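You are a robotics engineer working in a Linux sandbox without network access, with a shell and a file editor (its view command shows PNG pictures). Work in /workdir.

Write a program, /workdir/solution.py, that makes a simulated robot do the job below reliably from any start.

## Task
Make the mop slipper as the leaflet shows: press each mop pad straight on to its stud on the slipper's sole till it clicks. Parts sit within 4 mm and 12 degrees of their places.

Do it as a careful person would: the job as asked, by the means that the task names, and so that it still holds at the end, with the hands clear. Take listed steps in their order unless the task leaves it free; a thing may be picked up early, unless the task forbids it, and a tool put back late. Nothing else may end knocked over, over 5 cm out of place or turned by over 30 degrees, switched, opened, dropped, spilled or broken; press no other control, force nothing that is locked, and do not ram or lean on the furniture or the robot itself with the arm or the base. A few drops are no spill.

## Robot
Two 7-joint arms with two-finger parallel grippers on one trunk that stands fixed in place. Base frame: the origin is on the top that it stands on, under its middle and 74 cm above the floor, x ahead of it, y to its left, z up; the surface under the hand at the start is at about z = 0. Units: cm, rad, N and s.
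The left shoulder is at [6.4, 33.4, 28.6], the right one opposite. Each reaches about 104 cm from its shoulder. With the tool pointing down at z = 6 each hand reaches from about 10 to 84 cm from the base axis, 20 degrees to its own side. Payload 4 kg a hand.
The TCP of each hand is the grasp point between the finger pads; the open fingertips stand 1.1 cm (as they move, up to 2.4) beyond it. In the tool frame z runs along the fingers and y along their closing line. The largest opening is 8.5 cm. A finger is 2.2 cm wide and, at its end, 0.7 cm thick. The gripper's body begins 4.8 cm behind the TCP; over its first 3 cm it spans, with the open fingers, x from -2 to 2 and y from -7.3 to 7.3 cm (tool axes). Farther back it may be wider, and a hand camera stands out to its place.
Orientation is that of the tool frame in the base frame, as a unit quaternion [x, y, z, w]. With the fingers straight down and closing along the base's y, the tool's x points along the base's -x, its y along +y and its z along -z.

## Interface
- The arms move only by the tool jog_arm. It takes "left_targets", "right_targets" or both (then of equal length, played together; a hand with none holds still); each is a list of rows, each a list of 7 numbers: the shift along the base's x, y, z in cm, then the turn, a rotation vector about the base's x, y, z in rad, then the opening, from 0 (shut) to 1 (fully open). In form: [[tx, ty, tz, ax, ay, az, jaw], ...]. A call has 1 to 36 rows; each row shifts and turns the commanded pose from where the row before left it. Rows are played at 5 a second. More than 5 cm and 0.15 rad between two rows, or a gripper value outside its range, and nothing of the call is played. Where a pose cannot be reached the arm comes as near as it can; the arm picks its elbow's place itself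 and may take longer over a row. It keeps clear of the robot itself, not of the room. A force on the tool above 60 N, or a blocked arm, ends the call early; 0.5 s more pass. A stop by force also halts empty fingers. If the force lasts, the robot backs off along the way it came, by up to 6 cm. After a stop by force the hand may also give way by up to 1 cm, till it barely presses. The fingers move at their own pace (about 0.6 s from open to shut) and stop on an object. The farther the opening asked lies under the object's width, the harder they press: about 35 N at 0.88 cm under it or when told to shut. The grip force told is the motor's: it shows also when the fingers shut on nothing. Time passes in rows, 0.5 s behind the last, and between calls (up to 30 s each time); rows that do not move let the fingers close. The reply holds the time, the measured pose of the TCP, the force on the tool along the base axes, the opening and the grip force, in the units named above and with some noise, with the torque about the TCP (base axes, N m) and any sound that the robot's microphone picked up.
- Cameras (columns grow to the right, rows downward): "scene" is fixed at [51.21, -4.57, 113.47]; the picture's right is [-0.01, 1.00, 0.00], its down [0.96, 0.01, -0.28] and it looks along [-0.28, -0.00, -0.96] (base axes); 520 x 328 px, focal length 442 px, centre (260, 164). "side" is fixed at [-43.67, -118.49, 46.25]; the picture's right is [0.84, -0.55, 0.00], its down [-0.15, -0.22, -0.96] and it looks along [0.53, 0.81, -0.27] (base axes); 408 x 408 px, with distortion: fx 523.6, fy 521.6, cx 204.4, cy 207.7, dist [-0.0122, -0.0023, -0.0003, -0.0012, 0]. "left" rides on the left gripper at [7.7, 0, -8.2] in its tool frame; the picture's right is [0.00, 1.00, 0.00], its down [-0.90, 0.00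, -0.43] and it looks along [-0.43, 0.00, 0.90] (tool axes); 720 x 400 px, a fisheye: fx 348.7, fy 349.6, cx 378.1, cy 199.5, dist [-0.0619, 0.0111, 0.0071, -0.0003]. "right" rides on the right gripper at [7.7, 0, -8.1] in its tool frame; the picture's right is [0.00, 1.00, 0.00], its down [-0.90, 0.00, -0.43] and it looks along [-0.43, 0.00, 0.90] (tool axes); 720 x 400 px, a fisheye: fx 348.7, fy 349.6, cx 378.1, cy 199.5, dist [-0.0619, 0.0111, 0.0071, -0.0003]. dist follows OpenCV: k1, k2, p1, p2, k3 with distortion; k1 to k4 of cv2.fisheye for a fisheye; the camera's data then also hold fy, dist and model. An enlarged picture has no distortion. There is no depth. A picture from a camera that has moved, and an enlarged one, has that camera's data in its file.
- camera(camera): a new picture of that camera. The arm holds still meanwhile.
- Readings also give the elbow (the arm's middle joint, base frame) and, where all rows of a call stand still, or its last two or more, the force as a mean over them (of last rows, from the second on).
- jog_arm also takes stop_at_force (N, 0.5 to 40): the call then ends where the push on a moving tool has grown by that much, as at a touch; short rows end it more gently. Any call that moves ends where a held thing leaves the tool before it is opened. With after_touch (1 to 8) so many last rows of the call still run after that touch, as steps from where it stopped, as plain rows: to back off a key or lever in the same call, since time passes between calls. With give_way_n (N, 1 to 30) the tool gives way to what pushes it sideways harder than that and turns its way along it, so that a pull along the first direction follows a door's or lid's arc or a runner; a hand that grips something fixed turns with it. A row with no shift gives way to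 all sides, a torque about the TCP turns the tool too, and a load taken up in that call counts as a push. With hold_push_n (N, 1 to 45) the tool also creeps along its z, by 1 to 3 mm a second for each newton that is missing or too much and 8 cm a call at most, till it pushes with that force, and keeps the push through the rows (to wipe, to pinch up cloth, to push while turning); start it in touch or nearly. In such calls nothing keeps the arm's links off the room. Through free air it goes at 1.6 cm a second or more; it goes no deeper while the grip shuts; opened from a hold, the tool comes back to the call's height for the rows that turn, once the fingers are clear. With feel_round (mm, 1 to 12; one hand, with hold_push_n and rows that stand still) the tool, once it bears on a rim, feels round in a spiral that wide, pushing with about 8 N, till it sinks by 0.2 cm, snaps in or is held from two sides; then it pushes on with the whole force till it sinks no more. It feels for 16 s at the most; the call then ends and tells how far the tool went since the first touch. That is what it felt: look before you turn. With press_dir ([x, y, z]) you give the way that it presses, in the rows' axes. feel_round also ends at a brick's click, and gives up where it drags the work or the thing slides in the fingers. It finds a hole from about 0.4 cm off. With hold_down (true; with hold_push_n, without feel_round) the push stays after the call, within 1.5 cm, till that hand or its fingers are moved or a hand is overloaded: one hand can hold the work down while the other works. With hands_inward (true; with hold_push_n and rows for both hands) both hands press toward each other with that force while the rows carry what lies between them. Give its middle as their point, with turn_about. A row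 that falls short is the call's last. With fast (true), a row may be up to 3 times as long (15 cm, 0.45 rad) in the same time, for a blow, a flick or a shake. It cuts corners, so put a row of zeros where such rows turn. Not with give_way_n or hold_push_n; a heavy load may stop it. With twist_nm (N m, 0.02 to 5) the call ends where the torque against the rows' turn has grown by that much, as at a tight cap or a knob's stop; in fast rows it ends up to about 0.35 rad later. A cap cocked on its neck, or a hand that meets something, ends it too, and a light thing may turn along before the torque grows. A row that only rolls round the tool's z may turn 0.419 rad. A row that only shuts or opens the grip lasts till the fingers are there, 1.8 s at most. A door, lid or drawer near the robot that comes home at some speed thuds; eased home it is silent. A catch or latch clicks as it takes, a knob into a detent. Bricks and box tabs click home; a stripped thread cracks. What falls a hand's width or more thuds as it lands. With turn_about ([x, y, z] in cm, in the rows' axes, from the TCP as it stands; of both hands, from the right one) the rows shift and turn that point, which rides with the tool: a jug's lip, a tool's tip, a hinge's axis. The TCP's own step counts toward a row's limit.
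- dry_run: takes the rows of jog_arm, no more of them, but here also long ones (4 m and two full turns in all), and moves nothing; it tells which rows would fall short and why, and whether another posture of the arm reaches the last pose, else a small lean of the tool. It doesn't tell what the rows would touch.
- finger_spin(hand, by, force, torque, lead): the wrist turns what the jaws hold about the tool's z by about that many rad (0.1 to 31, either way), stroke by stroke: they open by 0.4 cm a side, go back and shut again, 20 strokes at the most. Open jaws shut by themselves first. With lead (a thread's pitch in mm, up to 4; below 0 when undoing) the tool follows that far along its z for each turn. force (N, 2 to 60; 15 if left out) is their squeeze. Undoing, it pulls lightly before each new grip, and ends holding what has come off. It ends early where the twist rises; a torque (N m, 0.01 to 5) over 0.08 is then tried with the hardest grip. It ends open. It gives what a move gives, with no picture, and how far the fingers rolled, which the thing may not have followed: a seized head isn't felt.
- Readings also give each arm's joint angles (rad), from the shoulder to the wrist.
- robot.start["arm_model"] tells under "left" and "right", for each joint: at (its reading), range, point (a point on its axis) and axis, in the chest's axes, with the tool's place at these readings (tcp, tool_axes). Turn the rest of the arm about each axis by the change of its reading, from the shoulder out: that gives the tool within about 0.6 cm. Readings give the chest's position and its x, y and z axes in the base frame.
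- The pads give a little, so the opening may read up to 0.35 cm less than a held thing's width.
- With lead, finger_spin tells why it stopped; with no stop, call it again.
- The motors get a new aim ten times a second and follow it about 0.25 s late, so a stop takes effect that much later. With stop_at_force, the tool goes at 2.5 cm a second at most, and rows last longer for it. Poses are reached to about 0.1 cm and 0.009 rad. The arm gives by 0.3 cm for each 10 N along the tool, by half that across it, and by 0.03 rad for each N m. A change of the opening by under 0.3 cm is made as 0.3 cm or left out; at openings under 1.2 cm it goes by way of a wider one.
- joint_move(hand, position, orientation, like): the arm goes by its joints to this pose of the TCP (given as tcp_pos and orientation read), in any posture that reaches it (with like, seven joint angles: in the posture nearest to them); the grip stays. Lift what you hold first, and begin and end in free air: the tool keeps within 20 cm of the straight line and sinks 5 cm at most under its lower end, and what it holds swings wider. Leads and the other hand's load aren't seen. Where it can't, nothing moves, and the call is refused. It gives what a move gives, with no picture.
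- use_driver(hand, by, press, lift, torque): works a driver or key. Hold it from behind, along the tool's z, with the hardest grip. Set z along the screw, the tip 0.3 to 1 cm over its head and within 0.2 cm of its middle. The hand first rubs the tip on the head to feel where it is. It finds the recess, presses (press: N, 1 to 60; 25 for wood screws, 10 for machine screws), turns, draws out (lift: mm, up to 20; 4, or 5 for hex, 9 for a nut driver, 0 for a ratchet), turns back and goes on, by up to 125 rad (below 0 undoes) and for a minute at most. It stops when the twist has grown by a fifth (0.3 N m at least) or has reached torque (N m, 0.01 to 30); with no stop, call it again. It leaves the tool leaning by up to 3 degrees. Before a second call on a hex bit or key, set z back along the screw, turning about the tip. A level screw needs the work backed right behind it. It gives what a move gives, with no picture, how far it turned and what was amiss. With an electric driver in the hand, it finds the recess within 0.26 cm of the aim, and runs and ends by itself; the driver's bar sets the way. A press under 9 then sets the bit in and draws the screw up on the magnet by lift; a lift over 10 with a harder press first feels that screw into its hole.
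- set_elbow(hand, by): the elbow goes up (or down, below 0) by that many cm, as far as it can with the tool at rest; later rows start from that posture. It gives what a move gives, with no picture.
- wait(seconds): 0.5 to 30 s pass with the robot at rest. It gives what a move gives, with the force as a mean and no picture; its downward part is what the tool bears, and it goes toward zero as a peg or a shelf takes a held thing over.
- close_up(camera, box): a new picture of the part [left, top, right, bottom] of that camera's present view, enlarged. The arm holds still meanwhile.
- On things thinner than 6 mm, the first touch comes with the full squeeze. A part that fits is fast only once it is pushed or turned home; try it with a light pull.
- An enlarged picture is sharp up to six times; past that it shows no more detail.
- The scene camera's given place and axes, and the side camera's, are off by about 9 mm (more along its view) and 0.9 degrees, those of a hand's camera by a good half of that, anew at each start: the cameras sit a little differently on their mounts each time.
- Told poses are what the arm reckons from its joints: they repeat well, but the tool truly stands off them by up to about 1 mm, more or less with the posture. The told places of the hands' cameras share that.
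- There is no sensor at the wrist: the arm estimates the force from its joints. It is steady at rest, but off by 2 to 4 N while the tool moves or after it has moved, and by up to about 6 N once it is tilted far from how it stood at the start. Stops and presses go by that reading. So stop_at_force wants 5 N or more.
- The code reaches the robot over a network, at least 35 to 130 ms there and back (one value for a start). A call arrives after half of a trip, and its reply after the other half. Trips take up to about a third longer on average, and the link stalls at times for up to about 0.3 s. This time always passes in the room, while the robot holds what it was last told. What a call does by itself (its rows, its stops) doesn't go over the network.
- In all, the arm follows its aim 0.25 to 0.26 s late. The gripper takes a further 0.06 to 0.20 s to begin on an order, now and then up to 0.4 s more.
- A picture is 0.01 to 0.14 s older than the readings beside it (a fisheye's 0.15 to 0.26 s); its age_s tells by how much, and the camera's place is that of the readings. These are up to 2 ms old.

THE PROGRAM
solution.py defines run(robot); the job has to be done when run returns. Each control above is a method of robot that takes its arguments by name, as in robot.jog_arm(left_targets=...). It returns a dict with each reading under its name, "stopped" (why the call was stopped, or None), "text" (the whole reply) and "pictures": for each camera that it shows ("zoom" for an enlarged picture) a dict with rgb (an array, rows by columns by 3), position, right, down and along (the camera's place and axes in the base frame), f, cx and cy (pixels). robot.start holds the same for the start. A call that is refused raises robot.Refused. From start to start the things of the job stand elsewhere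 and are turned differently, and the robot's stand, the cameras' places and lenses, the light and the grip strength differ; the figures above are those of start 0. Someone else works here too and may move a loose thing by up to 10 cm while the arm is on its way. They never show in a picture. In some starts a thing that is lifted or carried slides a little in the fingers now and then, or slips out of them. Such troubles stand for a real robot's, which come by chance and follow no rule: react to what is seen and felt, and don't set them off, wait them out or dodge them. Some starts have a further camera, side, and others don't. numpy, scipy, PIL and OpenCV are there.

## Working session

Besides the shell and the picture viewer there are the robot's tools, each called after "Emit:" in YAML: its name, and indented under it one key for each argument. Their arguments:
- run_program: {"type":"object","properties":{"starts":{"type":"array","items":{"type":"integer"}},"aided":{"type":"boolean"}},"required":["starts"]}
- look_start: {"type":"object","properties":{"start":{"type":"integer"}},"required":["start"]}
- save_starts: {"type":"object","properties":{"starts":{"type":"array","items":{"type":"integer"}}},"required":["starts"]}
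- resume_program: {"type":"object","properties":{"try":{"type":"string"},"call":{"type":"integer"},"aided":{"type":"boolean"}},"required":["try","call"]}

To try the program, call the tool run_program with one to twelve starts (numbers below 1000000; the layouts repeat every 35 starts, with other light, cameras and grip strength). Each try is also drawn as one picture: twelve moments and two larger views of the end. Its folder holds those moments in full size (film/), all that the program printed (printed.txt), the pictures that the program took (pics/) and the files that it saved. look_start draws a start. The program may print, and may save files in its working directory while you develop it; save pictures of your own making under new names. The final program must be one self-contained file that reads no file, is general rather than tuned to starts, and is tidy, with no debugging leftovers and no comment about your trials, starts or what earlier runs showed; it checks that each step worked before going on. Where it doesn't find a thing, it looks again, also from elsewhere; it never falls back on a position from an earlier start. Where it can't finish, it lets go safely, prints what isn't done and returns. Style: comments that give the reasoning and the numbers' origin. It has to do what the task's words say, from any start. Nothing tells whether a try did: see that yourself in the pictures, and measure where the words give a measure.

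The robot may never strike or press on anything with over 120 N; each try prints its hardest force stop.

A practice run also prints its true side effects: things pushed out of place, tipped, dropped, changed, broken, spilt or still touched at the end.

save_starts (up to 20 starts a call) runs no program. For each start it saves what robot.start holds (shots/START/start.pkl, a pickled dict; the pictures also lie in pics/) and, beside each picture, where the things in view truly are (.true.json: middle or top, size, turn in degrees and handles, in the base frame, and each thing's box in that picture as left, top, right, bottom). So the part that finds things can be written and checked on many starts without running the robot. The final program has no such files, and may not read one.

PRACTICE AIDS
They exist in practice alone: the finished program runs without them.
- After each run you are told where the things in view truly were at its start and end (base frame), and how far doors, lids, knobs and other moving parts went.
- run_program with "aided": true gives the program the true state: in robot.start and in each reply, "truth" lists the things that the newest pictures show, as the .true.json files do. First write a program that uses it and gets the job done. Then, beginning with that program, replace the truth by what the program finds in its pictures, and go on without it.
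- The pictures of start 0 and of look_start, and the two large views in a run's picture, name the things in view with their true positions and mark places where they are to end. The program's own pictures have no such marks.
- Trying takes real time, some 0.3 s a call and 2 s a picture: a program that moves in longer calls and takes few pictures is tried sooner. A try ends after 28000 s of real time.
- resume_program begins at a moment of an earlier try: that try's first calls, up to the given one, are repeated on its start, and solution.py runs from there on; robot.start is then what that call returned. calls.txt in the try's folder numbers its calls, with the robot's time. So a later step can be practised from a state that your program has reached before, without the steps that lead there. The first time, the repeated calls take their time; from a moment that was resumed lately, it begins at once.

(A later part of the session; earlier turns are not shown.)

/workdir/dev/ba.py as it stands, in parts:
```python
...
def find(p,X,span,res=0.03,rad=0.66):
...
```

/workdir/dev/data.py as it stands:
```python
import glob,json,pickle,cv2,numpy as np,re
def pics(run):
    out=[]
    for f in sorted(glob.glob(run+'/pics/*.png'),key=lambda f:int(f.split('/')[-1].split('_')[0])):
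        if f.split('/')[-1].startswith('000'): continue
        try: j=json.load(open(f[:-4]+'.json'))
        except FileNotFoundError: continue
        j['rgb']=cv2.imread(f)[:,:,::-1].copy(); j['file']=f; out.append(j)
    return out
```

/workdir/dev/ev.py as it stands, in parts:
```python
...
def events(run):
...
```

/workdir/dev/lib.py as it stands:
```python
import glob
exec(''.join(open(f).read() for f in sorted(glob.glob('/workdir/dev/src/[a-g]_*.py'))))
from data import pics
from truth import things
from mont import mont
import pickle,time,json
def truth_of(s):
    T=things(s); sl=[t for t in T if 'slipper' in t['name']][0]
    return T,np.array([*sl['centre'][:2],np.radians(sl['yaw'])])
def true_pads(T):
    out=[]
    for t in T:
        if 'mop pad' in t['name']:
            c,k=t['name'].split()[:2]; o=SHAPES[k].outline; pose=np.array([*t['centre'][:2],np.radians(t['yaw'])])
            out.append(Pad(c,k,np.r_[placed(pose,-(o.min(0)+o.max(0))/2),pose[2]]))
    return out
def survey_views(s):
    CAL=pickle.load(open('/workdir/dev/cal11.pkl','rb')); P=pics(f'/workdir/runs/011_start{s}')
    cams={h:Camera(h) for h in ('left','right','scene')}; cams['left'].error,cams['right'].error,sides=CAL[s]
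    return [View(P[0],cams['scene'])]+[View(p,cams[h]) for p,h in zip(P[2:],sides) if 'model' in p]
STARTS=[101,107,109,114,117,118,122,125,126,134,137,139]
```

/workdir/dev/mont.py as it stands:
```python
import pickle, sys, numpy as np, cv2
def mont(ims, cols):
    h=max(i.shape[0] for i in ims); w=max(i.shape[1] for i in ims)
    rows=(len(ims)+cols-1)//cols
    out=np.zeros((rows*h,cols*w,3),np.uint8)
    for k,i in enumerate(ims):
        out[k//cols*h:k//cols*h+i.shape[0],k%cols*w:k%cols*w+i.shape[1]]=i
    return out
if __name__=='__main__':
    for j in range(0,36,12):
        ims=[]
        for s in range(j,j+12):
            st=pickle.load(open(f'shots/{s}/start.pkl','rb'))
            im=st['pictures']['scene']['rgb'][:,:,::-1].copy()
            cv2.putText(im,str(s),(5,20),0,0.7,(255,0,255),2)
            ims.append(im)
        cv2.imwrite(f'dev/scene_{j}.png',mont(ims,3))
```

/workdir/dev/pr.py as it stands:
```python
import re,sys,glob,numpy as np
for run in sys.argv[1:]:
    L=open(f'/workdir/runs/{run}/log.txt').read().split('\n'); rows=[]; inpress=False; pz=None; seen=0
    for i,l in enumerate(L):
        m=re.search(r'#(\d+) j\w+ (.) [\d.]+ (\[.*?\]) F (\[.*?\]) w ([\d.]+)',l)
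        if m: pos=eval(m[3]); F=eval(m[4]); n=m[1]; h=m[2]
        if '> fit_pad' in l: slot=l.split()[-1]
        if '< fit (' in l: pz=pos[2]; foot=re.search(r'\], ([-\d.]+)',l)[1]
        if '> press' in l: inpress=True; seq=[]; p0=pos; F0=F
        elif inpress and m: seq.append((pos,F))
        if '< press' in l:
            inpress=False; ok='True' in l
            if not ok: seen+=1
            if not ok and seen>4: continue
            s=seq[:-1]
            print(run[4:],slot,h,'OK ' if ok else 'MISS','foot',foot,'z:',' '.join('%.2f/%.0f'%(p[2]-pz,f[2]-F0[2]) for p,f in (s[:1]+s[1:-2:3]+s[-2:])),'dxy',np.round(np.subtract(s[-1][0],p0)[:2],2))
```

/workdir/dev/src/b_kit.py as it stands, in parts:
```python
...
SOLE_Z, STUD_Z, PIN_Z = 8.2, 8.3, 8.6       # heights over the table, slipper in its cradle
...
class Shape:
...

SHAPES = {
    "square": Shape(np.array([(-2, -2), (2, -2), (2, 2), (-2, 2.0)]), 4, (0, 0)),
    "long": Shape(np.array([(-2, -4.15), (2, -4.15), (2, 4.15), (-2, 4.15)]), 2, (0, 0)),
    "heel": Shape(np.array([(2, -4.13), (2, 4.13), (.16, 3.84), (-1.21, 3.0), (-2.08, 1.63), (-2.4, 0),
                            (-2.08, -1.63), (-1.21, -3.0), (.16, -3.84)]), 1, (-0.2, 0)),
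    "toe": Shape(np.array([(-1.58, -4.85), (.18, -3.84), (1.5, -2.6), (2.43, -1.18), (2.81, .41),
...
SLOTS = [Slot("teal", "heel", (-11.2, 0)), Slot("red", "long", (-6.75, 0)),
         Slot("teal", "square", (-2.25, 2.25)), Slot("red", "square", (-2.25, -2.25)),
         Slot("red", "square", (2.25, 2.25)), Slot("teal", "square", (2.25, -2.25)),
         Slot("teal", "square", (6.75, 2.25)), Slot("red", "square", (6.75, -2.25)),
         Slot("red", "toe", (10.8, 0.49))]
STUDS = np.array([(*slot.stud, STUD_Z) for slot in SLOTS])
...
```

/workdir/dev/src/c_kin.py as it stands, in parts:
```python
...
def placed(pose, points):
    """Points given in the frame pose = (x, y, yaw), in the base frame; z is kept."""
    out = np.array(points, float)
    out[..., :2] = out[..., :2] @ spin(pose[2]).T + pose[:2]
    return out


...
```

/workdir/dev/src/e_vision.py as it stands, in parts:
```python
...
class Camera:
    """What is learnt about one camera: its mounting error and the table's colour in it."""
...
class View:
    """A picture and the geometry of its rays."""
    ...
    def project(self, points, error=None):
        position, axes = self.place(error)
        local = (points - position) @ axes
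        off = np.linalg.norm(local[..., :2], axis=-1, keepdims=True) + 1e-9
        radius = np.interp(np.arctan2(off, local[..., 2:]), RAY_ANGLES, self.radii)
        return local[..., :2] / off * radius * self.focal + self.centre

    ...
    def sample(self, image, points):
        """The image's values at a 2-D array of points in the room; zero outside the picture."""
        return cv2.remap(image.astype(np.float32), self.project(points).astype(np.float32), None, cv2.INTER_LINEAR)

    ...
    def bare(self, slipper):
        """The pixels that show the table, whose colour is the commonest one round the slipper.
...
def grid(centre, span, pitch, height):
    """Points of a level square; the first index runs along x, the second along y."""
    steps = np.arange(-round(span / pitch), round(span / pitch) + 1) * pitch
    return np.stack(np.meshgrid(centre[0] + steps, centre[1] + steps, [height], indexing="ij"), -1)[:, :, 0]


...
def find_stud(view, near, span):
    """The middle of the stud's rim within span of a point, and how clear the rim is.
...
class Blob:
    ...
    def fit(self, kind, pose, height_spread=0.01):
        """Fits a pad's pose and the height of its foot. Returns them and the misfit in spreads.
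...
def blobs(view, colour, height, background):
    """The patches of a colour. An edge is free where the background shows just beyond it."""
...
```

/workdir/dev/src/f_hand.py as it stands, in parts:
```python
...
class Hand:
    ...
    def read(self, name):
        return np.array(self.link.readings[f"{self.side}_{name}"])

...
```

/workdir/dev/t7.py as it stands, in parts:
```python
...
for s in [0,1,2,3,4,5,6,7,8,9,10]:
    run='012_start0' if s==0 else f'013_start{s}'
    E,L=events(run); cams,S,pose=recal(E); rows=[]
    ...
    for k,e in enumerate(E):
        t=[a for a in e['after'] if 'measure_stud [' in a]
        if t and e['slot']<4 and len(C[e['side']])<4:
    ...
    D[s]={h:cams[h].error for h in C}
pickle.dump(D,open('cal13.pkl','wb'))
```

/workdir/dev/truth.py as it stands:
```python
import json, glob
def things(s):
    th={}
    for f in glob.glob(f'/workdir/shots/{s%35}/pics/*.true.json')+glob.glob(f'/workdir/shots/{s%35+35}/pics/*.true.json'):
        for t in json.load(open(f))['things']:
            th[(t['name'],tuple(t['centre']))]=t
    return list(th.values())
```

```bash
cd /workdir/dev; cat > t8.py <<'E'
from ev import *
CAL=pickle.load(open('cal13.pkl','rb')); H=[]
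for s in range(11):
    run='012_start0' if s==0 else f'013_start{s}'
    E,L=events(run); cnt={}
    for k,e in enumerate(E[:-1]):
        t=[a for a in e['after'] if a.startswith('< fit (')]; n=E[k+1]
        if not t or n['ctx']!='mount' or not n['truth']: continue
        cnt[e['slot']]=cnt.get(e['slot'],0)+1
        if cnt[e['slot']]>2: continue
        pose=np.array(eval(t[0][7:t[0].find(']')+1])); held=[x for x in n['truth'] if x[1][2]>13]
        sl=[a for a in n['after'] if 'slide' in a]
        H.append(dict(s=s,slot=e['slot'],side=e['side'],err=CAL[s][e['side']],pic=e['pic']['file'],look=n['pic']['file'],pose=pose,truth=held[0] if held else None,slide=float(sl[0].split()[-1]),width=e['tcp'][1],tcp=e['tcp'][0],tcp2=n['tcp'][0]))
pickle.dump(H,open('holds13.pkl','wb')); print(len(H))
E
python3 t8.py; cat > hv.py <<'E'
from lib import *
def load(f):
    j=json.load(open(f[:-4]+'.json')); j['rgb']=cv2.imread(f)[:,:,::-1].copy(); return j
def views(h):
    c=Camera(h['side']); c.error=h['err']; a,b=View(load(h['pic']),c),View(load(h['look']),c)
    w=sorted(glob.glob(h['pic'][:h['pic'].rfind('/')]+f"/0[0-9][0-9]_{h['side']}.png"))[1]
    View(load(w),c).bare(truth_of(h['s'])[1]); return a,b
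def carried(a,b,p): return b.told_position+(b.told_axes*a.told_axes.inv()).apply(p-a.told_position)
def blob_of(h,a):
    slot=SLOTS[h['slot']]; mid=a.project(np.r_[h['pose'][:2],1.3])
    return min(blobs(a,slot.colour,0,a.bare(None)),key=lambda b:np.linalg.norm(b.pixels.mean(0)-mid))
def error(h,a,b,pose,foot):
    o=SHAPES[SLOTS[h['slot']].kind].outline; c=carried(a,b,np.r_[placed(pose,(o.min(0)+o.max(0))/2),foot+1.3])
    y=b.told_axes.as_matrix()[:,0]*[1,1,0]; x=np.cross(y,[0,0,-1.]); d=c-h['truth'][1]
    return np.array([d@x,d@y,d[2]])
E
cat > t9.py <<'E'
from hv import *
H=pickle.load(open('holds13.pkl','rb')); R=[]
for h in H:
    if h['truth'] is None or .1<h['slide']<1 or h['slide']>1.16: continue
    a,b=views(h); bl=blob_of(h,a); kind=SLOTS[h['slot']].kind
    r=[]
    for hs in (0.15,0.01):
        p,f,m=bl.fit(kind,h['pose'],hs); r+=[*error(h,a,b,p,f)[:2],f]
    R.append((h['s'],h['side'][0],kind,SLOTS[h['slot']].colour,np.array(r)))
np.set_printoptions(precision=2,suppress=True,linewidth=200)
for key in sorted({(r[2],r[3]) for r in R}):
    X=np.array([r[4] for r in R if (r[2],r[3])==key]); print(key,len(X),'mean',X.mean(0),'sd',X.std(0))
for key in sorted({r[:2] for r in R}):
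    X=np.array([r[4] for r in R if r[:2]==key and r[2]=='square']); 
    if len(X): print(key,len(X),X.mean(0),'sd',X.std(0)[3:5])
E
python3 t9.py
```

```text
114
('heel', 'teal') 11 mean [-0.   -0.04 -0.04  0.   -0.04 -0.  ] sd [0.08 0.07 0.03 0.08 0.07 0.  ]
('long', 'red') 11 mean [-0.17 -0.   -0.17 -0.13 -0.01 -0.  ] sd [0.07 0.1  0.11 0.05 0.09 0.  ]
('square', 'red') 34 mean [-0.2   0.02 -0.1  -0.16  0.02 -0.  ] sd [0.07 0.1  0.1  0.04 0.1  0.  ]
('square', 'teal') 36 mean [-0.22 -0.01 -0.17 -0.16 -0.01 -0.  ] sd [0.05 0.07 0.12 0.06 0.07 0.  ]
('toe', 'red') 13 mean [ 0.   -0.06  0.09 -0.02 -0.04  0.  ] sd [0.08 0.11 0.22 0.05 0.09 0.  ]
(0, 'l') 4 [-0.22  0.1  -0.09 -0.19  0.1  -0.  ] sd [0.03 0.04]
(0, 'r') 2 [-0.19  0.03 -0.09 -0.16  0.03 -0.  ] sd [0.01 0.03]
(1, 'l') 2 [-0.22  0.08 -0.08 -0.2   0.08 -0.  ] sd [0.02 0.02]
(1, 'r') 5 [-0.18  0.05 -0.08 -0.15  0.05 -0.  ] sd [0.03 0.07]
(2, 'l') 4 [-0.17 -0.08 -0.19 -0.11 -0.08 -0.  ] sd [0.06 0.05]
(2, 'r') 3 [-0.19  0.2  -0.08 -0.15  0.2  -0.  ] sd [0.05 0.07]
(3, 'l') 4 [-0.21  0.04 -0.19 -0.13  0.04 -0.  ] sd [0.01 0.02]
(3, 'r') 2 [-0.18  0.08 -0.12 -0.13  0.08 -0.  ] sd [0.02 0.05]
(4, 'l') 2 [-0.2   0.02 -0.17 -0.14  0.02 -0.  ] sd [0.01 0.03]
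(4, 'r') 7 [-0.25 -0.03 -0.14 -0.2  -0.03 -0.  ] sd [0.03 0.04]
(5, 'l') 6 [-0.24  0.05 -0.14 -0.18  0.05 -0.  ] sd [0.02 0.02]
(6, 'l') 2 [-0.24 -0.09 -0.12 -0.19 -0.09 -0.  ] sd [0.   0.01]
(6, 'r') 5 [-0.19 -0.05 -0.09 -0.16 -0.06 -0.  ] sd [0.05 0.04]
(7, 'l') 8 [-0.18 -0.11 -0.12 -0.14 -0.11 -0.  ] sd [0.04 0.05]
(8, 'l') 2 [-0.25  0.04 -0.44 -0.06  0.03 -0.  ] sd [0.02 0.01]
(9, 'l') 2 [-0.28 -0.02 -0.2  -0.19 -0.04 -0.  ] sd [0.04 0.02]
(9, 'r') 4 [-0.27  0.01 -0.08 -0.24  0.01 -0.  ] sd [0.04 0.07]
(10, 'l') 6 [-0.22 -0.02 -0.16 -0.16 -0.02 -0.  ] sd [0.04 0.02]
```

```bash
cd /workdir/dev; cat > t10.py <<'E'
from hv import *
H=pickle.load(open('holds13.pkl','rb')); ims=[]
for s,slot in [(8,2),(9,3),(0,3),(9,5),(3,1),(1,0)]:
    h=[h for h in H if (h['s'],h['slot'])==(s,slot)][0]
    a,b=views(h); bl=blob_of(h,a); kind=SLOTS[slot].kind; p,f,m=bl.fit(kind,h['pose'],.01)
    im=np.ascontiguousarray(np.clip(255*(a.rgb[:,:,::-1]/255)**.7,0,255).astype(np.uint8)); c=a.project(np.r_[p[:2],1]).astype(int); w=130 if kind=='square' else 200; k=420/(2*w)
    x0,y0=c[0]-w,c[1]-w; im=cv2.resize(im[y0:y0+2*w,x0:x0+2*w],(420,420),interpolation=cv2.INTER_CUBIC)
    T=lambda q:((q-[x0,y0]+.5)*k-.5)
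    for z,col in ((0,(255,255,255)),(.5,(255,200,0))):
        o=SHAPES[kind].outline; q=T(a.project(placed(p,np.c_[o,np.full(len(o),z)])))
        for u in q: cv2.drawMarker(im,tuple(np.round(u).astype(int)),col,cv2.MARKER_CROSS,7)
    for u,fr in zip(T(bl.pixels),bl.free): cv2.circle(im,tuple(np.round(u).astype(int)),1,(0,255,0) if fr else (255,0,255),-1)
    ims.append(im)
cv2.imwrite('v.png',mont(ims,3))
E
python3 t10.py
```

```text
(no output)
```

View /workdir/dev/v.png

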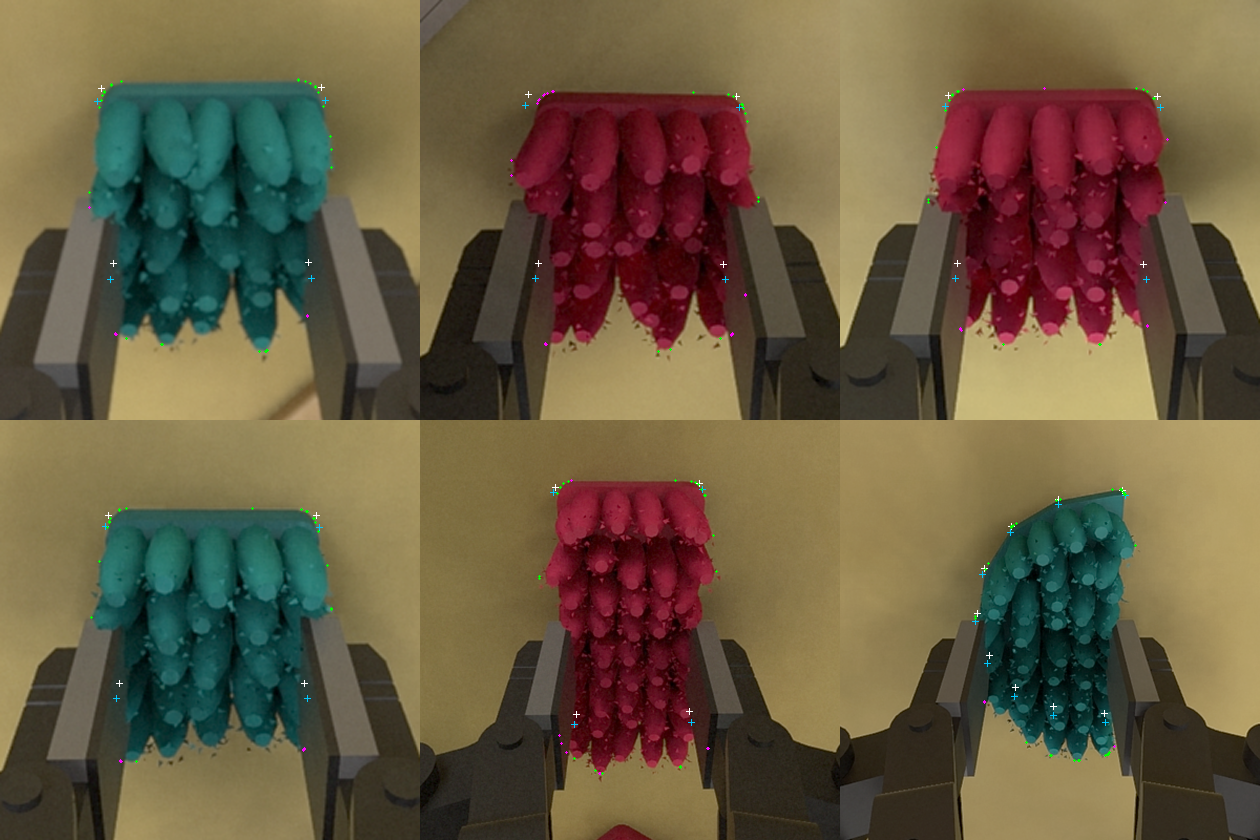

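```bash
cd /workdir/dev; cat > t9.py <<'E'
from hv import *
H=pickle.load(open('holds13.pkl','rb')); V=[]
def rounded(hx,hy,r):
    an=np.radians(np.add.outer(np.arange(4)*90,(0,30,60,90)))
    mid=np.array([(1,1),(-1,1),(-1,-1),(1,-1)])*(hx-r,hy-r)
    return (mid[:,None]+r*np.dstack([np.cos(an),np.sin(an)])).reshape(-1,2)
for h in H:
    if h['truth'] is None or .1<h['slide']<1 or h['slide']>1.16 or SLOTS[h['slot']].kind not in('square','long'): continue
    a,b=views(h); V.append((h,a,b,blob_of(h,a)))
np.set_printoptions(precision=2,suppress=True,linewidth=200)
for rad in (.3,.4,.5,.6):
  SHAPES['square'].outline=rounded(2,2,rad); SHAPES['long'].outline=rounded(2,4.15,rad); R=[]
  for h,a,b,bl in V:
    kind=SLOTS[h['slot']].kind; r=[]
    for hs in (0.15,0.01):
        p,f,m=bl.fit(kind,h['pose'],hs); r+=[*error(h,a,b,p,f)[:2],f,m]
    R.append((kind,np.array(r)))
  for key in ('square','long'):
    X=np.array([r[1] for r in R if r[0]==key]); print(rad,key,len(X),'mean',X.mean(0),'sd',X.std(0))
E
python3 t9.py
```

```text
0.3 square 70 mean [-0.05  0.    0.02  0.4  -0.06 -0.    0.    0.4 ] sd [0.05 0.07 0.06 0.12 0.05 0.07 0.   0.11]
0.3 long 11 mean [-0.04  0.01 -0.01  0.49 -0.04  0.01 -0.    0.5 ] sd [0.05 0.08 0.05 0.06 0.04 0.08 0.   0.06]
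0.4 square 70 mean [ 0.01 -0.    0.09  0.42 -0.02 -0.    0.    0.43] sd [0.06 0.07 0.08 0.17 0.05 0.07 0.   0.15]
0.4 long 11 mean [ 0.    0.01  0.04  0.45 -0.01  0.01  0.    0.48] sd [0.05 0.08 0.05 0.1  0.04 0.08 0.   0.11]
0.5 square 70 mean [ 0.09 -0.    0.2   0.6   0.01 -0.    0.    0.58] sd [0.06 0.07 0.11 0.23 0.05 0.07 0.   0.18]
0.5 long 11 mean [0.05 0.01 0.1  0.51 0.02 0.02 0.   0.56] sd [0.05 0.08 0.07 0.11 0.04 0.07 0.   0.14]
0.6 square 70 mean [ 0.18 -0.    0.33  0.88  0.05 -0.    0.    0.79] sd [0.06 0.07 0.13 0.26 0.05 0.07 0.   0.19]
0.6 long 11 mean [0.1  0.01 0.16 0.65 0.06 0.01 0.   0.71] sd [0.05 0.07 0.08 0.12 0.04 0.07 0.   0.15]
```

```bash
cd /workdir/dev; python3 - <<'E'
s=open('src/b_kit.py').read()
s=s.replace('''SHAPES = {
    "square": Shape(np.array([(-2, -2), (2, -2), (2, 2), (-2, 2.0)]), 4, (0, 0)),
    "long": Shape(np.array([(-2, -4.15), (2, -4.15), (2, 4.15), (-2, 4.15)]), 2, (0, 0)),
''','''def rounded_plate(half_x, half_y, radius=0.4):
    middles = np.array([(1, 1), (-1, 1), (-1, -1), (1, -1)]) * (half_x - radius, half_y - radius)
    angles = np.radians(np.add.outer((0, 90, 180, 270), (0, 30, 60, 90)))
    return (middles[:, None] + radius * np.dstack([np.cos(angles), np.sin(angles)])).reshape(-1, 2)


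SHAPES = {
    "square": Shape(rounded_plate(2, 2), 4, (0, 0)),
    "long": Shape(rounded_plate(2, 4.15), 2, (0, 0)),
''')
open('src/b_kit.py','w').write(s)
E
cat > t11.py <<'E'
from hv import *
from ev import events
H=pickle.load(open('holds13.pkl','rb')); EV={}; R=[]; bad=[]
np.set_printoptions(precision=2,suppress=True,linewidth=200)
for h in H:
    run=h['pic'].split('/')[3]
    if run not in EV: EV[run]=events(run)[0]
    e=[e for e in EV[run] if e['pic']['file']==h['look']][0]; t=[a for a in e['after'] if 'measure_stud [' in a]
    if not t or h['truth'] is None: continue
    a,b=views(h); p=np.array(eval(t[0][t[0].rfind('['):]))*[1,1,np.pi/180]; n=h['slot']; st={}
    for k in range(n,9):
        near=placed(p,STUDS[k])
        if b.sample(b.grey,grid(near,1.2,1.2,STUD_Z)).min()>0: st[k]=find_stud(b,near,.6)
    good={k:v[0] for k,v in st.items() if v[1]>.12}; X=np.array(list(good.values()))[:,:2]
    f=least_squares(lambda q:np.r_[(placed(q,STUDS[list(good),:2])-X).ravel()/.03,(q[2]-p[2])/.02],p,loss='cauchy').x
    res={k:np.linalg.norm(placed(f,STUDS[k,:2])-good[k][:2]) for k in good}
    for k in res:
        if res[k]>.1: bad.append((h['s'],n,k,round(res[k],2),round(float(st[k][1]),2)))
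    y=b.told_axes.as_matrix()[:,0]*[1,1,0]; x=np.cross(y,[0,0,-1.]); D=[]
    for k in range(max(1,n-2),n):
        if len(good)<2: break
        c=placed(f,STUDS[k]); tr=min((t for t in e['truth'] if t[1][2]<11),key=lambda t:np.linalg.norm(np.subtract(t[1],c)[:2]),default=None)
        if tr and np.linalg.norm((c-tr[1])[:2])<1: D.append([(c-tr[1])@x,(c-tr[1])@y])
    if D:
        pp,ff,m=blob_of(h,a).fit(SLOTS[n].kind,h['pose']); R.append(np.r_[np.mean(D,0),error(h,a,b,pp,0)[:2],res[n],st[n][1]])
R=np.array(R); print(len(R),'stud err',R[:,:2].mean(0),R[:,:2].std(0),'diff',(R[:,:2]-R[:,2:4]).mean(0),(R[:,:2]-R[:,2:4]).std(0),'max',np.abs(R[:,:2]-R[:,2:4]).max(0),'target res max',R[:,4].max(),'clarity min',R[:,5].min()); print(bad)
E
python3 t11.py
```

```text
65 stud err [-0.01 -0.01] [0.05 0.07] diff [ 0.01 -0.01] [0.04 0.05] max [0.09 0.13] target res max 0.13329449502177063 clarity min 0.39862141013145447
[(0, 2, 6, np.float64(0.62), 0.36), (0, 2, 8, np.float64(0.55), 0.51), (0, 3, 7, np.float64(0.33), 0.22), (0, 3, 8, np.float64(0.7), 0.22), (3, 3, 7, np.float64(0.31), 0.3), (3, 3, 8, np.float64(0.45), 0.15), (3, 6, 6, np.float64(0.11), 0.61), (4, 2, 5, np.float64(0.1), 0.22), (4, 2, 6, np.float64(0.71), 0.29), (4, 2, 8, np.float64(0.59), 0.48), (4, 3, 7, np.float64(0.71), 0.21), (4, 3, 8, np.float64(0.74), 0.2), (4, 3, 7, np.float64(0.47), 0.24), (4, 3, 8, np.float64(0.65), 0.18), (4, 4, 8, np.float64(0.28), 0.24), (4, 5, 8, np.float64(0.65), 0.3), (5, 6, 6, np.float64(0.13), 0.6), (5, 7, 7, np.float64(0.12), 0.6), (9, 5, 7, np.float64(0.15), 0.45)]
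```

```bash
cd /workdir/dev; python3 - <<'E'
from ev import *
for s,n in ((1,151),(2,172),(6,175)):
    E,L=events(f'013_start{s}'); e=[e for e in E if e['n']<n][-1]
    print(s,e['slot'],'closing axis',np.round(e['pic']['right'],2),[a for a in e['after'] if 'stud [' in a])
    i=[k for k,l in enumerate(L) if f'#{n} ' in l][0]
    for l in L[i-10:i-1]:
        if '#' in l: print('   ',l.strip()[:80])
E
grep -n "^15[0-9] \|^16[0-9] \|^17[0-9] " ../runs/013_start1/calls.txt | tr '\n' ';' | cut -c1-700
cat > e9.py <<'E'
import numpy as np
def run(robot):
    out=open('log.txt','w',buffering=1); H='right'
    def jog(tag,d=(0,0,0),w=0,n=1,rest=3):
        r=robot.jog_arm(**{H+'_targets':[[*(np.array(d)/n).tolist(),0,0,0,w/8.5]]*n+[[0]*6+[w/8.5]]*rest})
        print(tag,r[H+'_tcp_pos'],r[H+'_contact_force'],r[H+'_moment'],r[H+'_gripper_width'],r[H+'_grasp_force'],[l for l in r['text'].split('\n') if 'heard' in l],file=out); return r
    jog('rest')
    for w in (3.5,3.8,4.1):
        jog('open %.1f'%w,w=w)
    jog('open 3.5',w=3.5)
    for k in range(3): jog('up',(0,0,.3),w=3.5)
E
cp e9.py ../solution.py
```

```text
1 3 closing axis [1.   0.02 0.  ] ['< measure_stud [39.64, -3.1, 8.3] [41.91, -0.87, -0.71]']
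    #142 jog r 219.1 [39.47, -3.07, 13.42] F [-0.8, 0.0, 1.1] w 3.17 31.2
    #143 jog r 221.0 [39.38, -3.12, 12.73] F [-0.8, 0.5, 1.2] w 3.17 31.4 ["stopped 
    #144 jog r 221.9 [39.4, -3.1, 12.72] F [-2.7, -1.0, 5.6] w 3.17 31.7
    #145 jog r 222.9 [39.4, -3.1, 12.7] F [-2.5, -1.2, 8.9] w 3.17 31.0
    #146 jog r 223.9 [39.41, -3.09, 12.69] F [-3.4, -1.9, 13.2] w 3.17 31.5
    #147 jog r 224.9 [39.6, -3.16, 12.39] F [-0.3, -2.6, 10.6] w 3.17 31.5
    #148 jog r 225.8 [39.62, -3.16, 12.38] F [-1.7, -3.3, 14.5] w 3.17 32.0
    #149 jog r 226.8 [39.64, -3.15, 12.37] F [-2.5, -4.0, 18.3] w 3.17 31.7
2 3 closing axis [ 0.72 -0.7   0.  ] ['< measure_stud [19.86, -8.71, 8.3] [23.05, -8.64, 316.28]']
    #163 jog r 284.4 [19.67, -8.5, 17.26] F [0.0, -0.4, -2.0] w 3.16 33.0
    #164 jog r 286.8 [19.65, -8.58, 13.5] F [0.0, -1.6, -2.4] w 3.16 33.5
    #165 jog r 288.1 [19.66, -8.57, 13.52] F [-0.1, -1.6, -2.4] w 3.16 32.9
    #166 jog r 290.0 [19.7, -8.68, 12.56] F [0.6, -3.6, -1.7] w 3.16 33.0 ["stopped 
    #167 jog r 291.0 [19.7, -8.65, 12.41] F [0.1, -4.6, 0.4] w 3.16 33.1
    #168 jog r 292.0 [19.69, -8.65, 12.4] F [1.0, -5.1, 4.7] w 3.16 32.6
    #169 jog r 293.1 [19.68, -8.65, 12.38] F [0.8, -6.2, 10.6] w 3.16 32.9
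    #170 jog r 294.1 [19.68, -8.64, 12.36] F [0.2, -7.2, 16.1] w 3.16 32.9
6 4 closing axis [ 1.   -0.04  0.  ] ['< measure_stud [51.36, -3.06, 8.3] [49.0, -5.18, 357.02]']
    #166 jog r 257.9 [51.33, -3.11, 13.29] F [0.2, 0.9, 1.5] w 3.16 37.0
    #167 jog r 259.0 [51.25, -3.13, 13.34] F [0.7, 1.1, 1.2] w 3.16 36.5
    #168 jog r 261.1 [51.35, -3.13, 12.61] F [0.5, -0.2, 2.3] w 3.16 36.8 ["stopped 
    #169 jog r 262.0 [51.33, -3.15, 12.6] F [1.5, -0.1, 4.3] w 3.16 37.3
    #170 jog r 262.9 [51.34, -3.14, 12.58] F [0.9, -0.5, 7.5] w 3.16 36.4
    #171 jog r 263.9 [51.36, -3.12, 12.58] F [0.2, -1.1, 10.8] w 3.16 36.9
    #172 jog r 264.9 [51.39, -3.1, 12.57] F [-0.8, -2.0, 14.3] w 3.16 36.6
    #173 jog r 265.8 [51.42, -3.11, 12.55] F [-2.1, -2.8, 18.1] w 3.16 36.9
150:150 227.8 s jog_arm;151:151 228.6 s jog_arm;152:152 230.1 s jog_arm;153:153 232.1 s jog_arm;154:154 234.1 s jog_arm;155:155 236.9 s joint_move;156:156 237.9 s jog_arm;157:157 238.0 s close_up;158:158 239.2 s jog_arm;159:159 243.6 s jog_arm;160:160 245.3 s jog_arm;161:161 246.3 s jog_arm;162:162 246.4 s close_up;163:163 248.4 s jog_arm;164:164 251.0 s joint_move;165:165 252.3 s joint_move;166:166 253.1 s jog_arm;167:167 254.1 s jog_arm;168:168 254.1 s close_up;169:169 255.4 s jog_arm;170:170 257.8 s jog_arm;171:171 259.0 s jog_arm;172:172 261.0 s jog_arm;173:173 261.9 s jog_arm;174:174 262.9 s jog_arm;175:175 263.9 s jog_arm;176:176 264.9 s jog_arm;177:177 265.8 s jog_arm;178:178 266.8 s 
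```

Emit:
resume_program:
  try: "013_start1"
  call: 151

```text
start 1: the program ran to its end; ended at 240 s after 8 calls; force stops 0; side effects: none; picture: runs/014_start1/film.png
truly, at the start (base frame, cm): teal heel mop pad middle [21.8, 13.4, 1.3], turned -103.0 degrees; red long mop pad middle [21.3, -11.6, 1.3], turned 163.0 degrees; teal square mop pad middle [46.9, 10.6, 1.3], turned 84.0 degrees; red square mop pad middle [33.7, 14.3, 1.3], turned 139.0 degrees; red square mop pad middle [71.0, 3.1, 1.3], turned 70.0 degrees; teal square mop pad middle [6.3, -15.3, 1.3], turned 11.0 degrees; teal square mop pad middle [57.7, -13.9, 1.3], turned -78.0 degrees; red square mop pad middle [65.5, -11.7, 1.3], turned -72.0 degrees; red toe mop pad middle [77.5, -15.5, 1.3], turned -114.0 degrees; leaflet middle [46.4, 30.8, 13.3], turned 0.0 degrees; studded slipper middle [41.7, -0.7, 4.9], turned -1.0 degrees
truly, at the end (base frame, cm): teal heel mop pad middle [30.5, -0.7, 9.5], turned 0.0 degrees; red long mop pad middle [35.1, -0.8, 9.5], turned 178.0 degrees; teal square mop pad middle [39.7, 1.4, 9.5], turned 88.0 degrees; red square mop pad middle [39.6, -3.1, 9.5], turned 89.0 degrees; red square mop pad middle [71.0, 3.1, 1.3], turned 70.0 degrees; teal square mop pad middle [6.3, -15.3, 1.3], turned 11.0 degrees; teal square mop pad middle [57.7, -13.9, 1.3], turned -78.0 degrees; red square mop pad middle [65.5, -11.7, 1.3], turned -72.0 degrees; red toe mop pad middle [77.5, -15.5, 1.3], turned -114.0 degrees; studded slipper middle [41.9, -0.7, 4.9], turned -1.0 degrees; leaflet middle [46.4, 30.8, 13.3], turned 0.0 degrees
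```

```bash
cd /workdir; cat runs/014_start1/log.txt
```

```text
rest [39.61, -3.21, 12.3] [1.0, -1.8, 0.7] [-0.01, -0.33, 0.01] 3.17 31.6 []
open 3.5 [39.47, -3.1, 12.34] [1.7, 0.9, 2.3] [0.04, -0.15, -0.07] 3.52 0.1 ['heard: pop']
open 3.8 [39.41, -3.15, 12.33] [1.6, 1.5, 2.7] [0.01, -0.18, -0.08] 3.87 0.1 []
open 4.1 [39.46, -3.16, 12.35] [2.0, 0.6, 1.7] [-0.02, -0.12, -0.04] 4.19 0.0 []
open 3.5 [39.47, -3.09, 12.31] [2.2, 1.0, 0.7] [0.0, -0.21, -0.03] 3.52 0.0 ['heard: snap']
up [39.47, -3.14, 12.53] [2.3, 1.0, -1.4] [-0.02, -0.26, -0.09] 3.47 0.0 []
up [39.44, -3.17, 12.84] [0.8, 0.4, -1.3] [-0.09, -0.1, -0.09] 3.52 0.1 []
up [39.44, -3.15, 13.19] [-0.5, 0.6, -1.1] [-0.02, -0.16, -0.1] 3.52 0.1 []
```

```bash
cd /workdir/dev; cat > t12.py <<'E'
from hv import *
from ev import events
CAL=pickle.load(open('cal13.pkl','rb'))
np.set_printoptions(precision=2,suppress=True,linewidth=200)
for s in range(1,11):
    E,L=events(f'013_start{s}'); out=[]; n_ok=0
    for k,e in enumerate(E[:-1]):
        t=[a for a in e['after'] if a.startswith('< fit (')]; n=E[k+1]
        if not t or n['ctx']!='mount': continue
        held=[x for x in n['truth'] if x[1][2]>12]
        if not held: continue
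        sl=float([a for a in n['after'] if 'slide' in a][0].split()[-1])
        dz=held[0][1][2]-1.3-(n['tcp'][0][2]-e['tcp'][0][2])
        if abs(dz)<.12 and not held[0][3] and not .1<sl<.99: n_ok+=1; continue
        pose=np.array(eval(t[0][7:t[0].find(']')+1]))
        h=dict(s=s,slot=e['slot'],side=e['side'],err=CAL[s][e['side']],pic=e['pic']['file'],look=n['pic']['file'],pose=pose,truth=held[0])
        a,b=views(h); p,f,m=blob_of(h,a).fit(SLOTS[e['slot']].kind,pose)
        out.append('slot%d seen %.2f true %s tilt %d'%(e['slot'],sl,-error(h,a,b,p,0),held[0][3]))
    print(s,'steady',n_ok,'|',' | '.join(out))
E
python3 t12.py; grep -h -m1 -o "stopped in row.*" ../runs/012_start0/log.txt | tail -c 330; grep -h "out of reach" ../runs/013*/log.txt | head -3 | cut -c1-400; grep -c REFUSED ../runs/013*/log.txt | tr '\n' ' '
```

```text
1 steady 11 | slot5 seen 0.00 true [ 0.11 -0.07  0.  ] tilt 1
2 steady 10 | slot0 seen 0.20 true [-0.16  0.08  0.11] tilt 1 | slot8 seen 0.00 true [ 0.11 -0.13  0.01] tilt 1
3 steady 29 | slot1 seen 1.18 true [ 0.37 -0.13  0.25] tilt 3 | slot4 seen 0.00 true [ 0.01 -0.04  0.03] tilt 1 | slot5 seen 0.30 true [ 0.08 -0.08 -0.42] tilt 1 | slot5 seen 0.22 true [ 0.02 -0.01 -0.31] tilt 2 | slot7 seen 0.31 true [-0.02 -0.02 -0.49] tilt 1 | slot7 seen 0.17 true [-0.01 -0.01 -0.23] tilt 1 | slot7 seen 0.28 true [-0.06 -0.1  -0.41] tilt 2 | slot7 seen 0.29 true [-0.09 -0.01 -0.47] tilt 2 | slot8 seen 1.14 true [-0.51 -0.08  0.19] tilt 2 | slot8 seen 1.14 true [-0.33 -0.06  0.05] tilt 1
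4 steady 12 | 
5 steady 9 | slot0 seen 0.49 true [-0.35  0.06  0.18] tilt 3 | slot1 seen 0.12 true [-0.07 -0.04 -0.17] tilt 0 | slot4 seen 0.23 true [-0.02 -0.03 -0.32] tilt 1 | slot7 seen 0.23 true [ 0.04 -0.01 -0.36] tilt 1
6 steady 9 | slot7 seen 0.00 true [0.06 0.11 0.26] tilt 8
7 steady 11 | 
8 steady 18 | 
9 steady 24 | 
10 steady 10 | slot0 seen 0.03 true [0.07 0.13 0.08] tilt 1
stopped in row 8 (right hand): the force on the tool changed by as much as was asked; the commanded pose now lies on the row's line, as far along as the tool got"] stopped in row 8 (right hand): the force on the tool changed by as much as was asked; the commanded pose now lies on the row's line, as far along as the tool got
#1 jog l 1.4 [53.59, -8.64, 35.14] F [0.5, -0.4, -0.5] w 8.53 0.1 ['left hand out of reach, approached as far as the arm can: row 3 (row 3: joint 6 at its end (1 is at the shoulder); short by 1.1 cm and 0.0 rad)'] 
../runs/013_start1/log.txt:0 ../runs/013_start10/log.txt:0 ../runs/013_start2/log.txt:0 ../runs/013_start3/log.txt:0 ../runs/013_start4/log.txt:0 ../runs/013_start5/log.txt:2 ../runs/013_start6/log.txt:0 ../runs/013_start7/log.txt:0 ../runs/013_start8/log.txt:0 ../runs/013_start9/log.txt:1 
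```

```bash
cd /workdir/dev; cat > t13.py <<'E'
from ev import *
ims=[]
for s,n0,c in ((3,140,(21.3,9.3)),(6,273,(71.5,-21.4)),(6,287,(67.1,-13.3))):
    E,L=events(f'013_start{s}'); k=[i for i,e in enumerate(E) if e['n']==n0][0]
    for e in E[k:k+4]:
        v=View(e['pic'],Camera('x')); im=e['pic']['rgb'][:,:,::-1]
        if e['ctx']=='mount': p=np.array([360,480])
        else: p=v.project(np.r_[c,1.3]).astype(int)
        w=50 if 'model' in e['pic'] else 170
        im=cv2.resize(cv2.getRectSubPix(np.ascontiguousarray(im),(2*w,2*w),tuple(map(float,p))),(300,300),interpolation=cv2.INTER_CUBIC)
        cv2.putText(im,f"{s} #{e['n']} {e['ctx']}",(3,15),0,.5,(255,255,255),1); ims.append(im)
        print(s,e['n'],[t for t in e['truth'] if abs(t[1][2]-9.5)>.15],[a[:70] for a in e['after'] if 'fit' in a or 'slide' in a])
cv2.imwrite('v.png',mont(ims,4))
E
python3 t13.py
```

```text
3 140 [('red long', [21.3, 9.3, 1.6], -108.0, 3)] []
3 144 [('red long', [21.3, 9.3, 1.6], -108.0, 3)] []
3 149 [('red long', [21.3, 9.3, 1.6], -107.0, 3)] ['< fit ([21.08, 9.26, 1.27], -0.03, 1.06) free 0.36']
3 154 [('red long', [25.3, 14.0, 14.8], -93.0, 3)] ['< slide 1.18']
6 273 [] []
6 277 [] []
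6 282 [] ['< fit ([71.81, -21.73, 0.99], -0.28, 0.95) free 0.62']
6 287 [('red square', [67.1, -13.3, 1.6], -107.0, 8)] []
6 287 [('red square', [67.1, -13.3, 1.6], -107.0, 8)] []
6 291 [('red square', [67.1, -13.3, 1.6], -107.0, 8)] []
6 296 [('red square', [67.0, -13.2, 1.6], -107.0, 8)] ['< fit ([67.19, -13.26, 1.28], -0.02, 0.44) free 0.39']
6 302 [('red square', [62.0, -8.0, 14.8], -93.0, 8)] ['< slide 0.00']
```

View /workdir/dev/v.png

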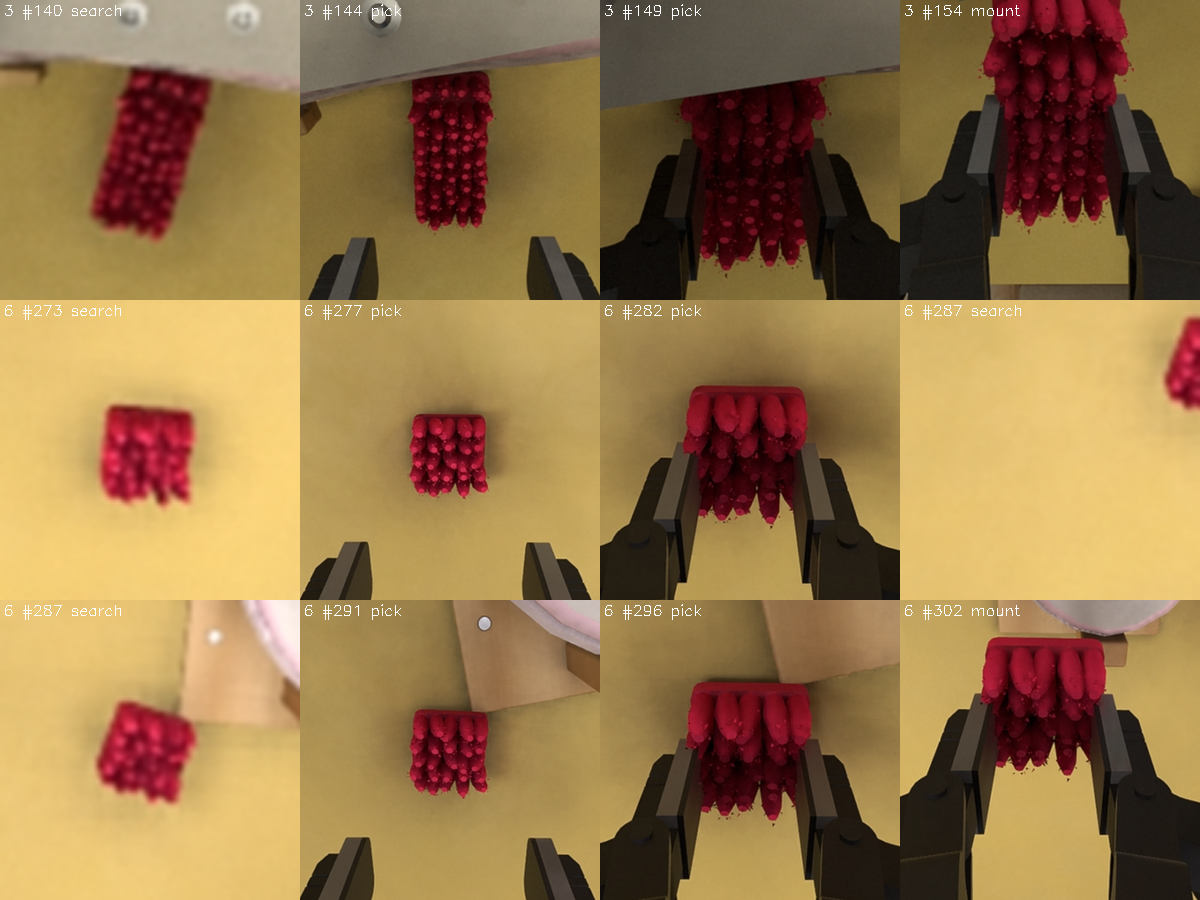

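```bash
cd /workdir; python3 dev/pr.py 013_start2 013_start4 013_start5 013_start6 013_start7 013_start10 | grep OK | awk '{k=$1; a[k]=a[k] " " $2 $3 ":" $9 ">" $(NF-3)} END{for(k in a) print k,a[k]}' | cut -c1-260; sed -n '/> fit_pad  4/,/> mount/p' runs/013_start6/log.txt | grep "#" | cut -c1-90 | tail -7; for s in 1 2 3 4 5 6 7 8 9 10; do echo "$s: $(grep -B2 "< pick False" runs/013_start$s/log.txt | grep -v "pick False\|^--" | sed -E 's/^ +//' | cut -c1-28 | tr '\n' ';')"; done
```

```text
start2  0l:8.37/6>8.25/21 1r:8.38/1>8.20/20 2r:8.32/1>8.18/19 3r:8.31/3>dxy 4r:8.29/6>dxy 5l:8.33/6>8.19/23 6l:8.61/3>dxy 7l:8.36/2>dxy 8r:8.32/5>dxy
start4  0r:8.33/4>8.20/19 1r:8.34/5>dxy 2r:8.36/0>dxy 3r:8.28/4>8.06/39 4r:8.52/3>dxy 5r:8.39/3>8.19/26 6r:8.30/5>8.18/21 7l:8.57/3>dxy 8l:8.33/4>dxy
start5  0l:8.30/6>8.18/16 1l:8.50/5>8.17/17 2l:8.38/4>8.19/20 3l:8.41/2>8.19/17 4l:8.70/5>8.60/18 5l:8.55/4>8.18/22 6l:8.56/5>dxy 7l:8.61/5>8.21/8 8l:8.30/4>dxy
start6  0r:8.33/5>8.19/20 1r:8.56/4>8.42/20 2r:8.33/3>8.19/19 3r:8.32/4>8.19/19 4r:8.53/3>dxy 5l:8.59/3>8.20/20 6l:8.33/4>8.19/21 7r:8.59/4>8.21/17 8r:8.33/2>8.20/19
start10  0r:8.29/7>8.16/16 1l:8.63/7>dxy 2l:8.57/7>8.11/28 3l:8.35/-1>8.21/16 4l:8.22/4>dxy 5l:8.32/4>8.20/15 6l:8.33/6>8.17/20 7l:8.56/7>dxy 8l:8.33/4>dxy
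start7  0r:8.36/2>dxy 1l:8.59/6>[ 2l:8.57/5>dxy 3l:8.32/4>8.19/18 4l:8.29/3>8.14/21 5l:8.53/4>8.19/18 6l:8.31/3>8.16/19 7l:8.32/-1>8.18/18 8l:8.32/4>dxy
    #153 close_up right  [('teal heel', [37.6, -4.6, 9.5], -2.0, 0), ('red long', [42.3, -
    #154 jog r 239.9 [27.82, -1.23, 13.04] F [0.6, 0.6, 1.2] w 5.04 0.1  
    #155 jog r 244.0 [27.83, -1.27, 3.99] F [0.1, 0.0, 1.2] w 5.04 0.1  
    #156 jog r 245.8 [27.84, -1.25, 4.07] F [0.1, 0.1, 0.3] w 3.16 36.5  
    #157 jog r 246.7 [27.85, -1.26, 4.07] F [0.2, 0.2, 0.5] w 3.16 37.0  
    #158 close_up right  [('teal heel', [37.6, -4.6, 9.5], -2.0, 0), ('red long', [42.3, -
    #159 jog r 248.7 [27.85, -1.23, 13.11] F [1.2, -0.4, -0.2] w 3.16 36.6  
1: #337 close_up left  [('teal ;< note_pads None red toe (77;
2: 
3: < measure_hold H[turn 89.9 s;#168 jog l 277.1 [15.19, 5.0;#455 close_up right  [('teal;< note_pads None red toe (44;#927 jog l 1355.8 [44.16, 0.;#928 jog l 1357.7 [44.13, 0.;#938 jog l 1370.6 [44.17, 0.;#939 jog l 1372.6 [44.18, 0.;#949 jog l 1385.5 [44.25, 0.;#950 jog l 1387.5 [44.27, 0.;
4: 
5: #48 jog r 87.6 [18.31, 42.39;#49 jog r 89.5 [18.1, 39.79,;#53 close_up right  ;< note_pads None teal square;< measure_hold H[turn -179.3;#231 jog l 374.8 [12.09, -9.;
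6: 
7: #189 jog l 309.0 [28.96, -15;#190 jog l 311.0 [28.93, -15;#194 close_up left  [('teal ;< note_pads None red square ;
8: 
9: #107 close_up right  [('teal;< note_pads None teal square;
10: 
```

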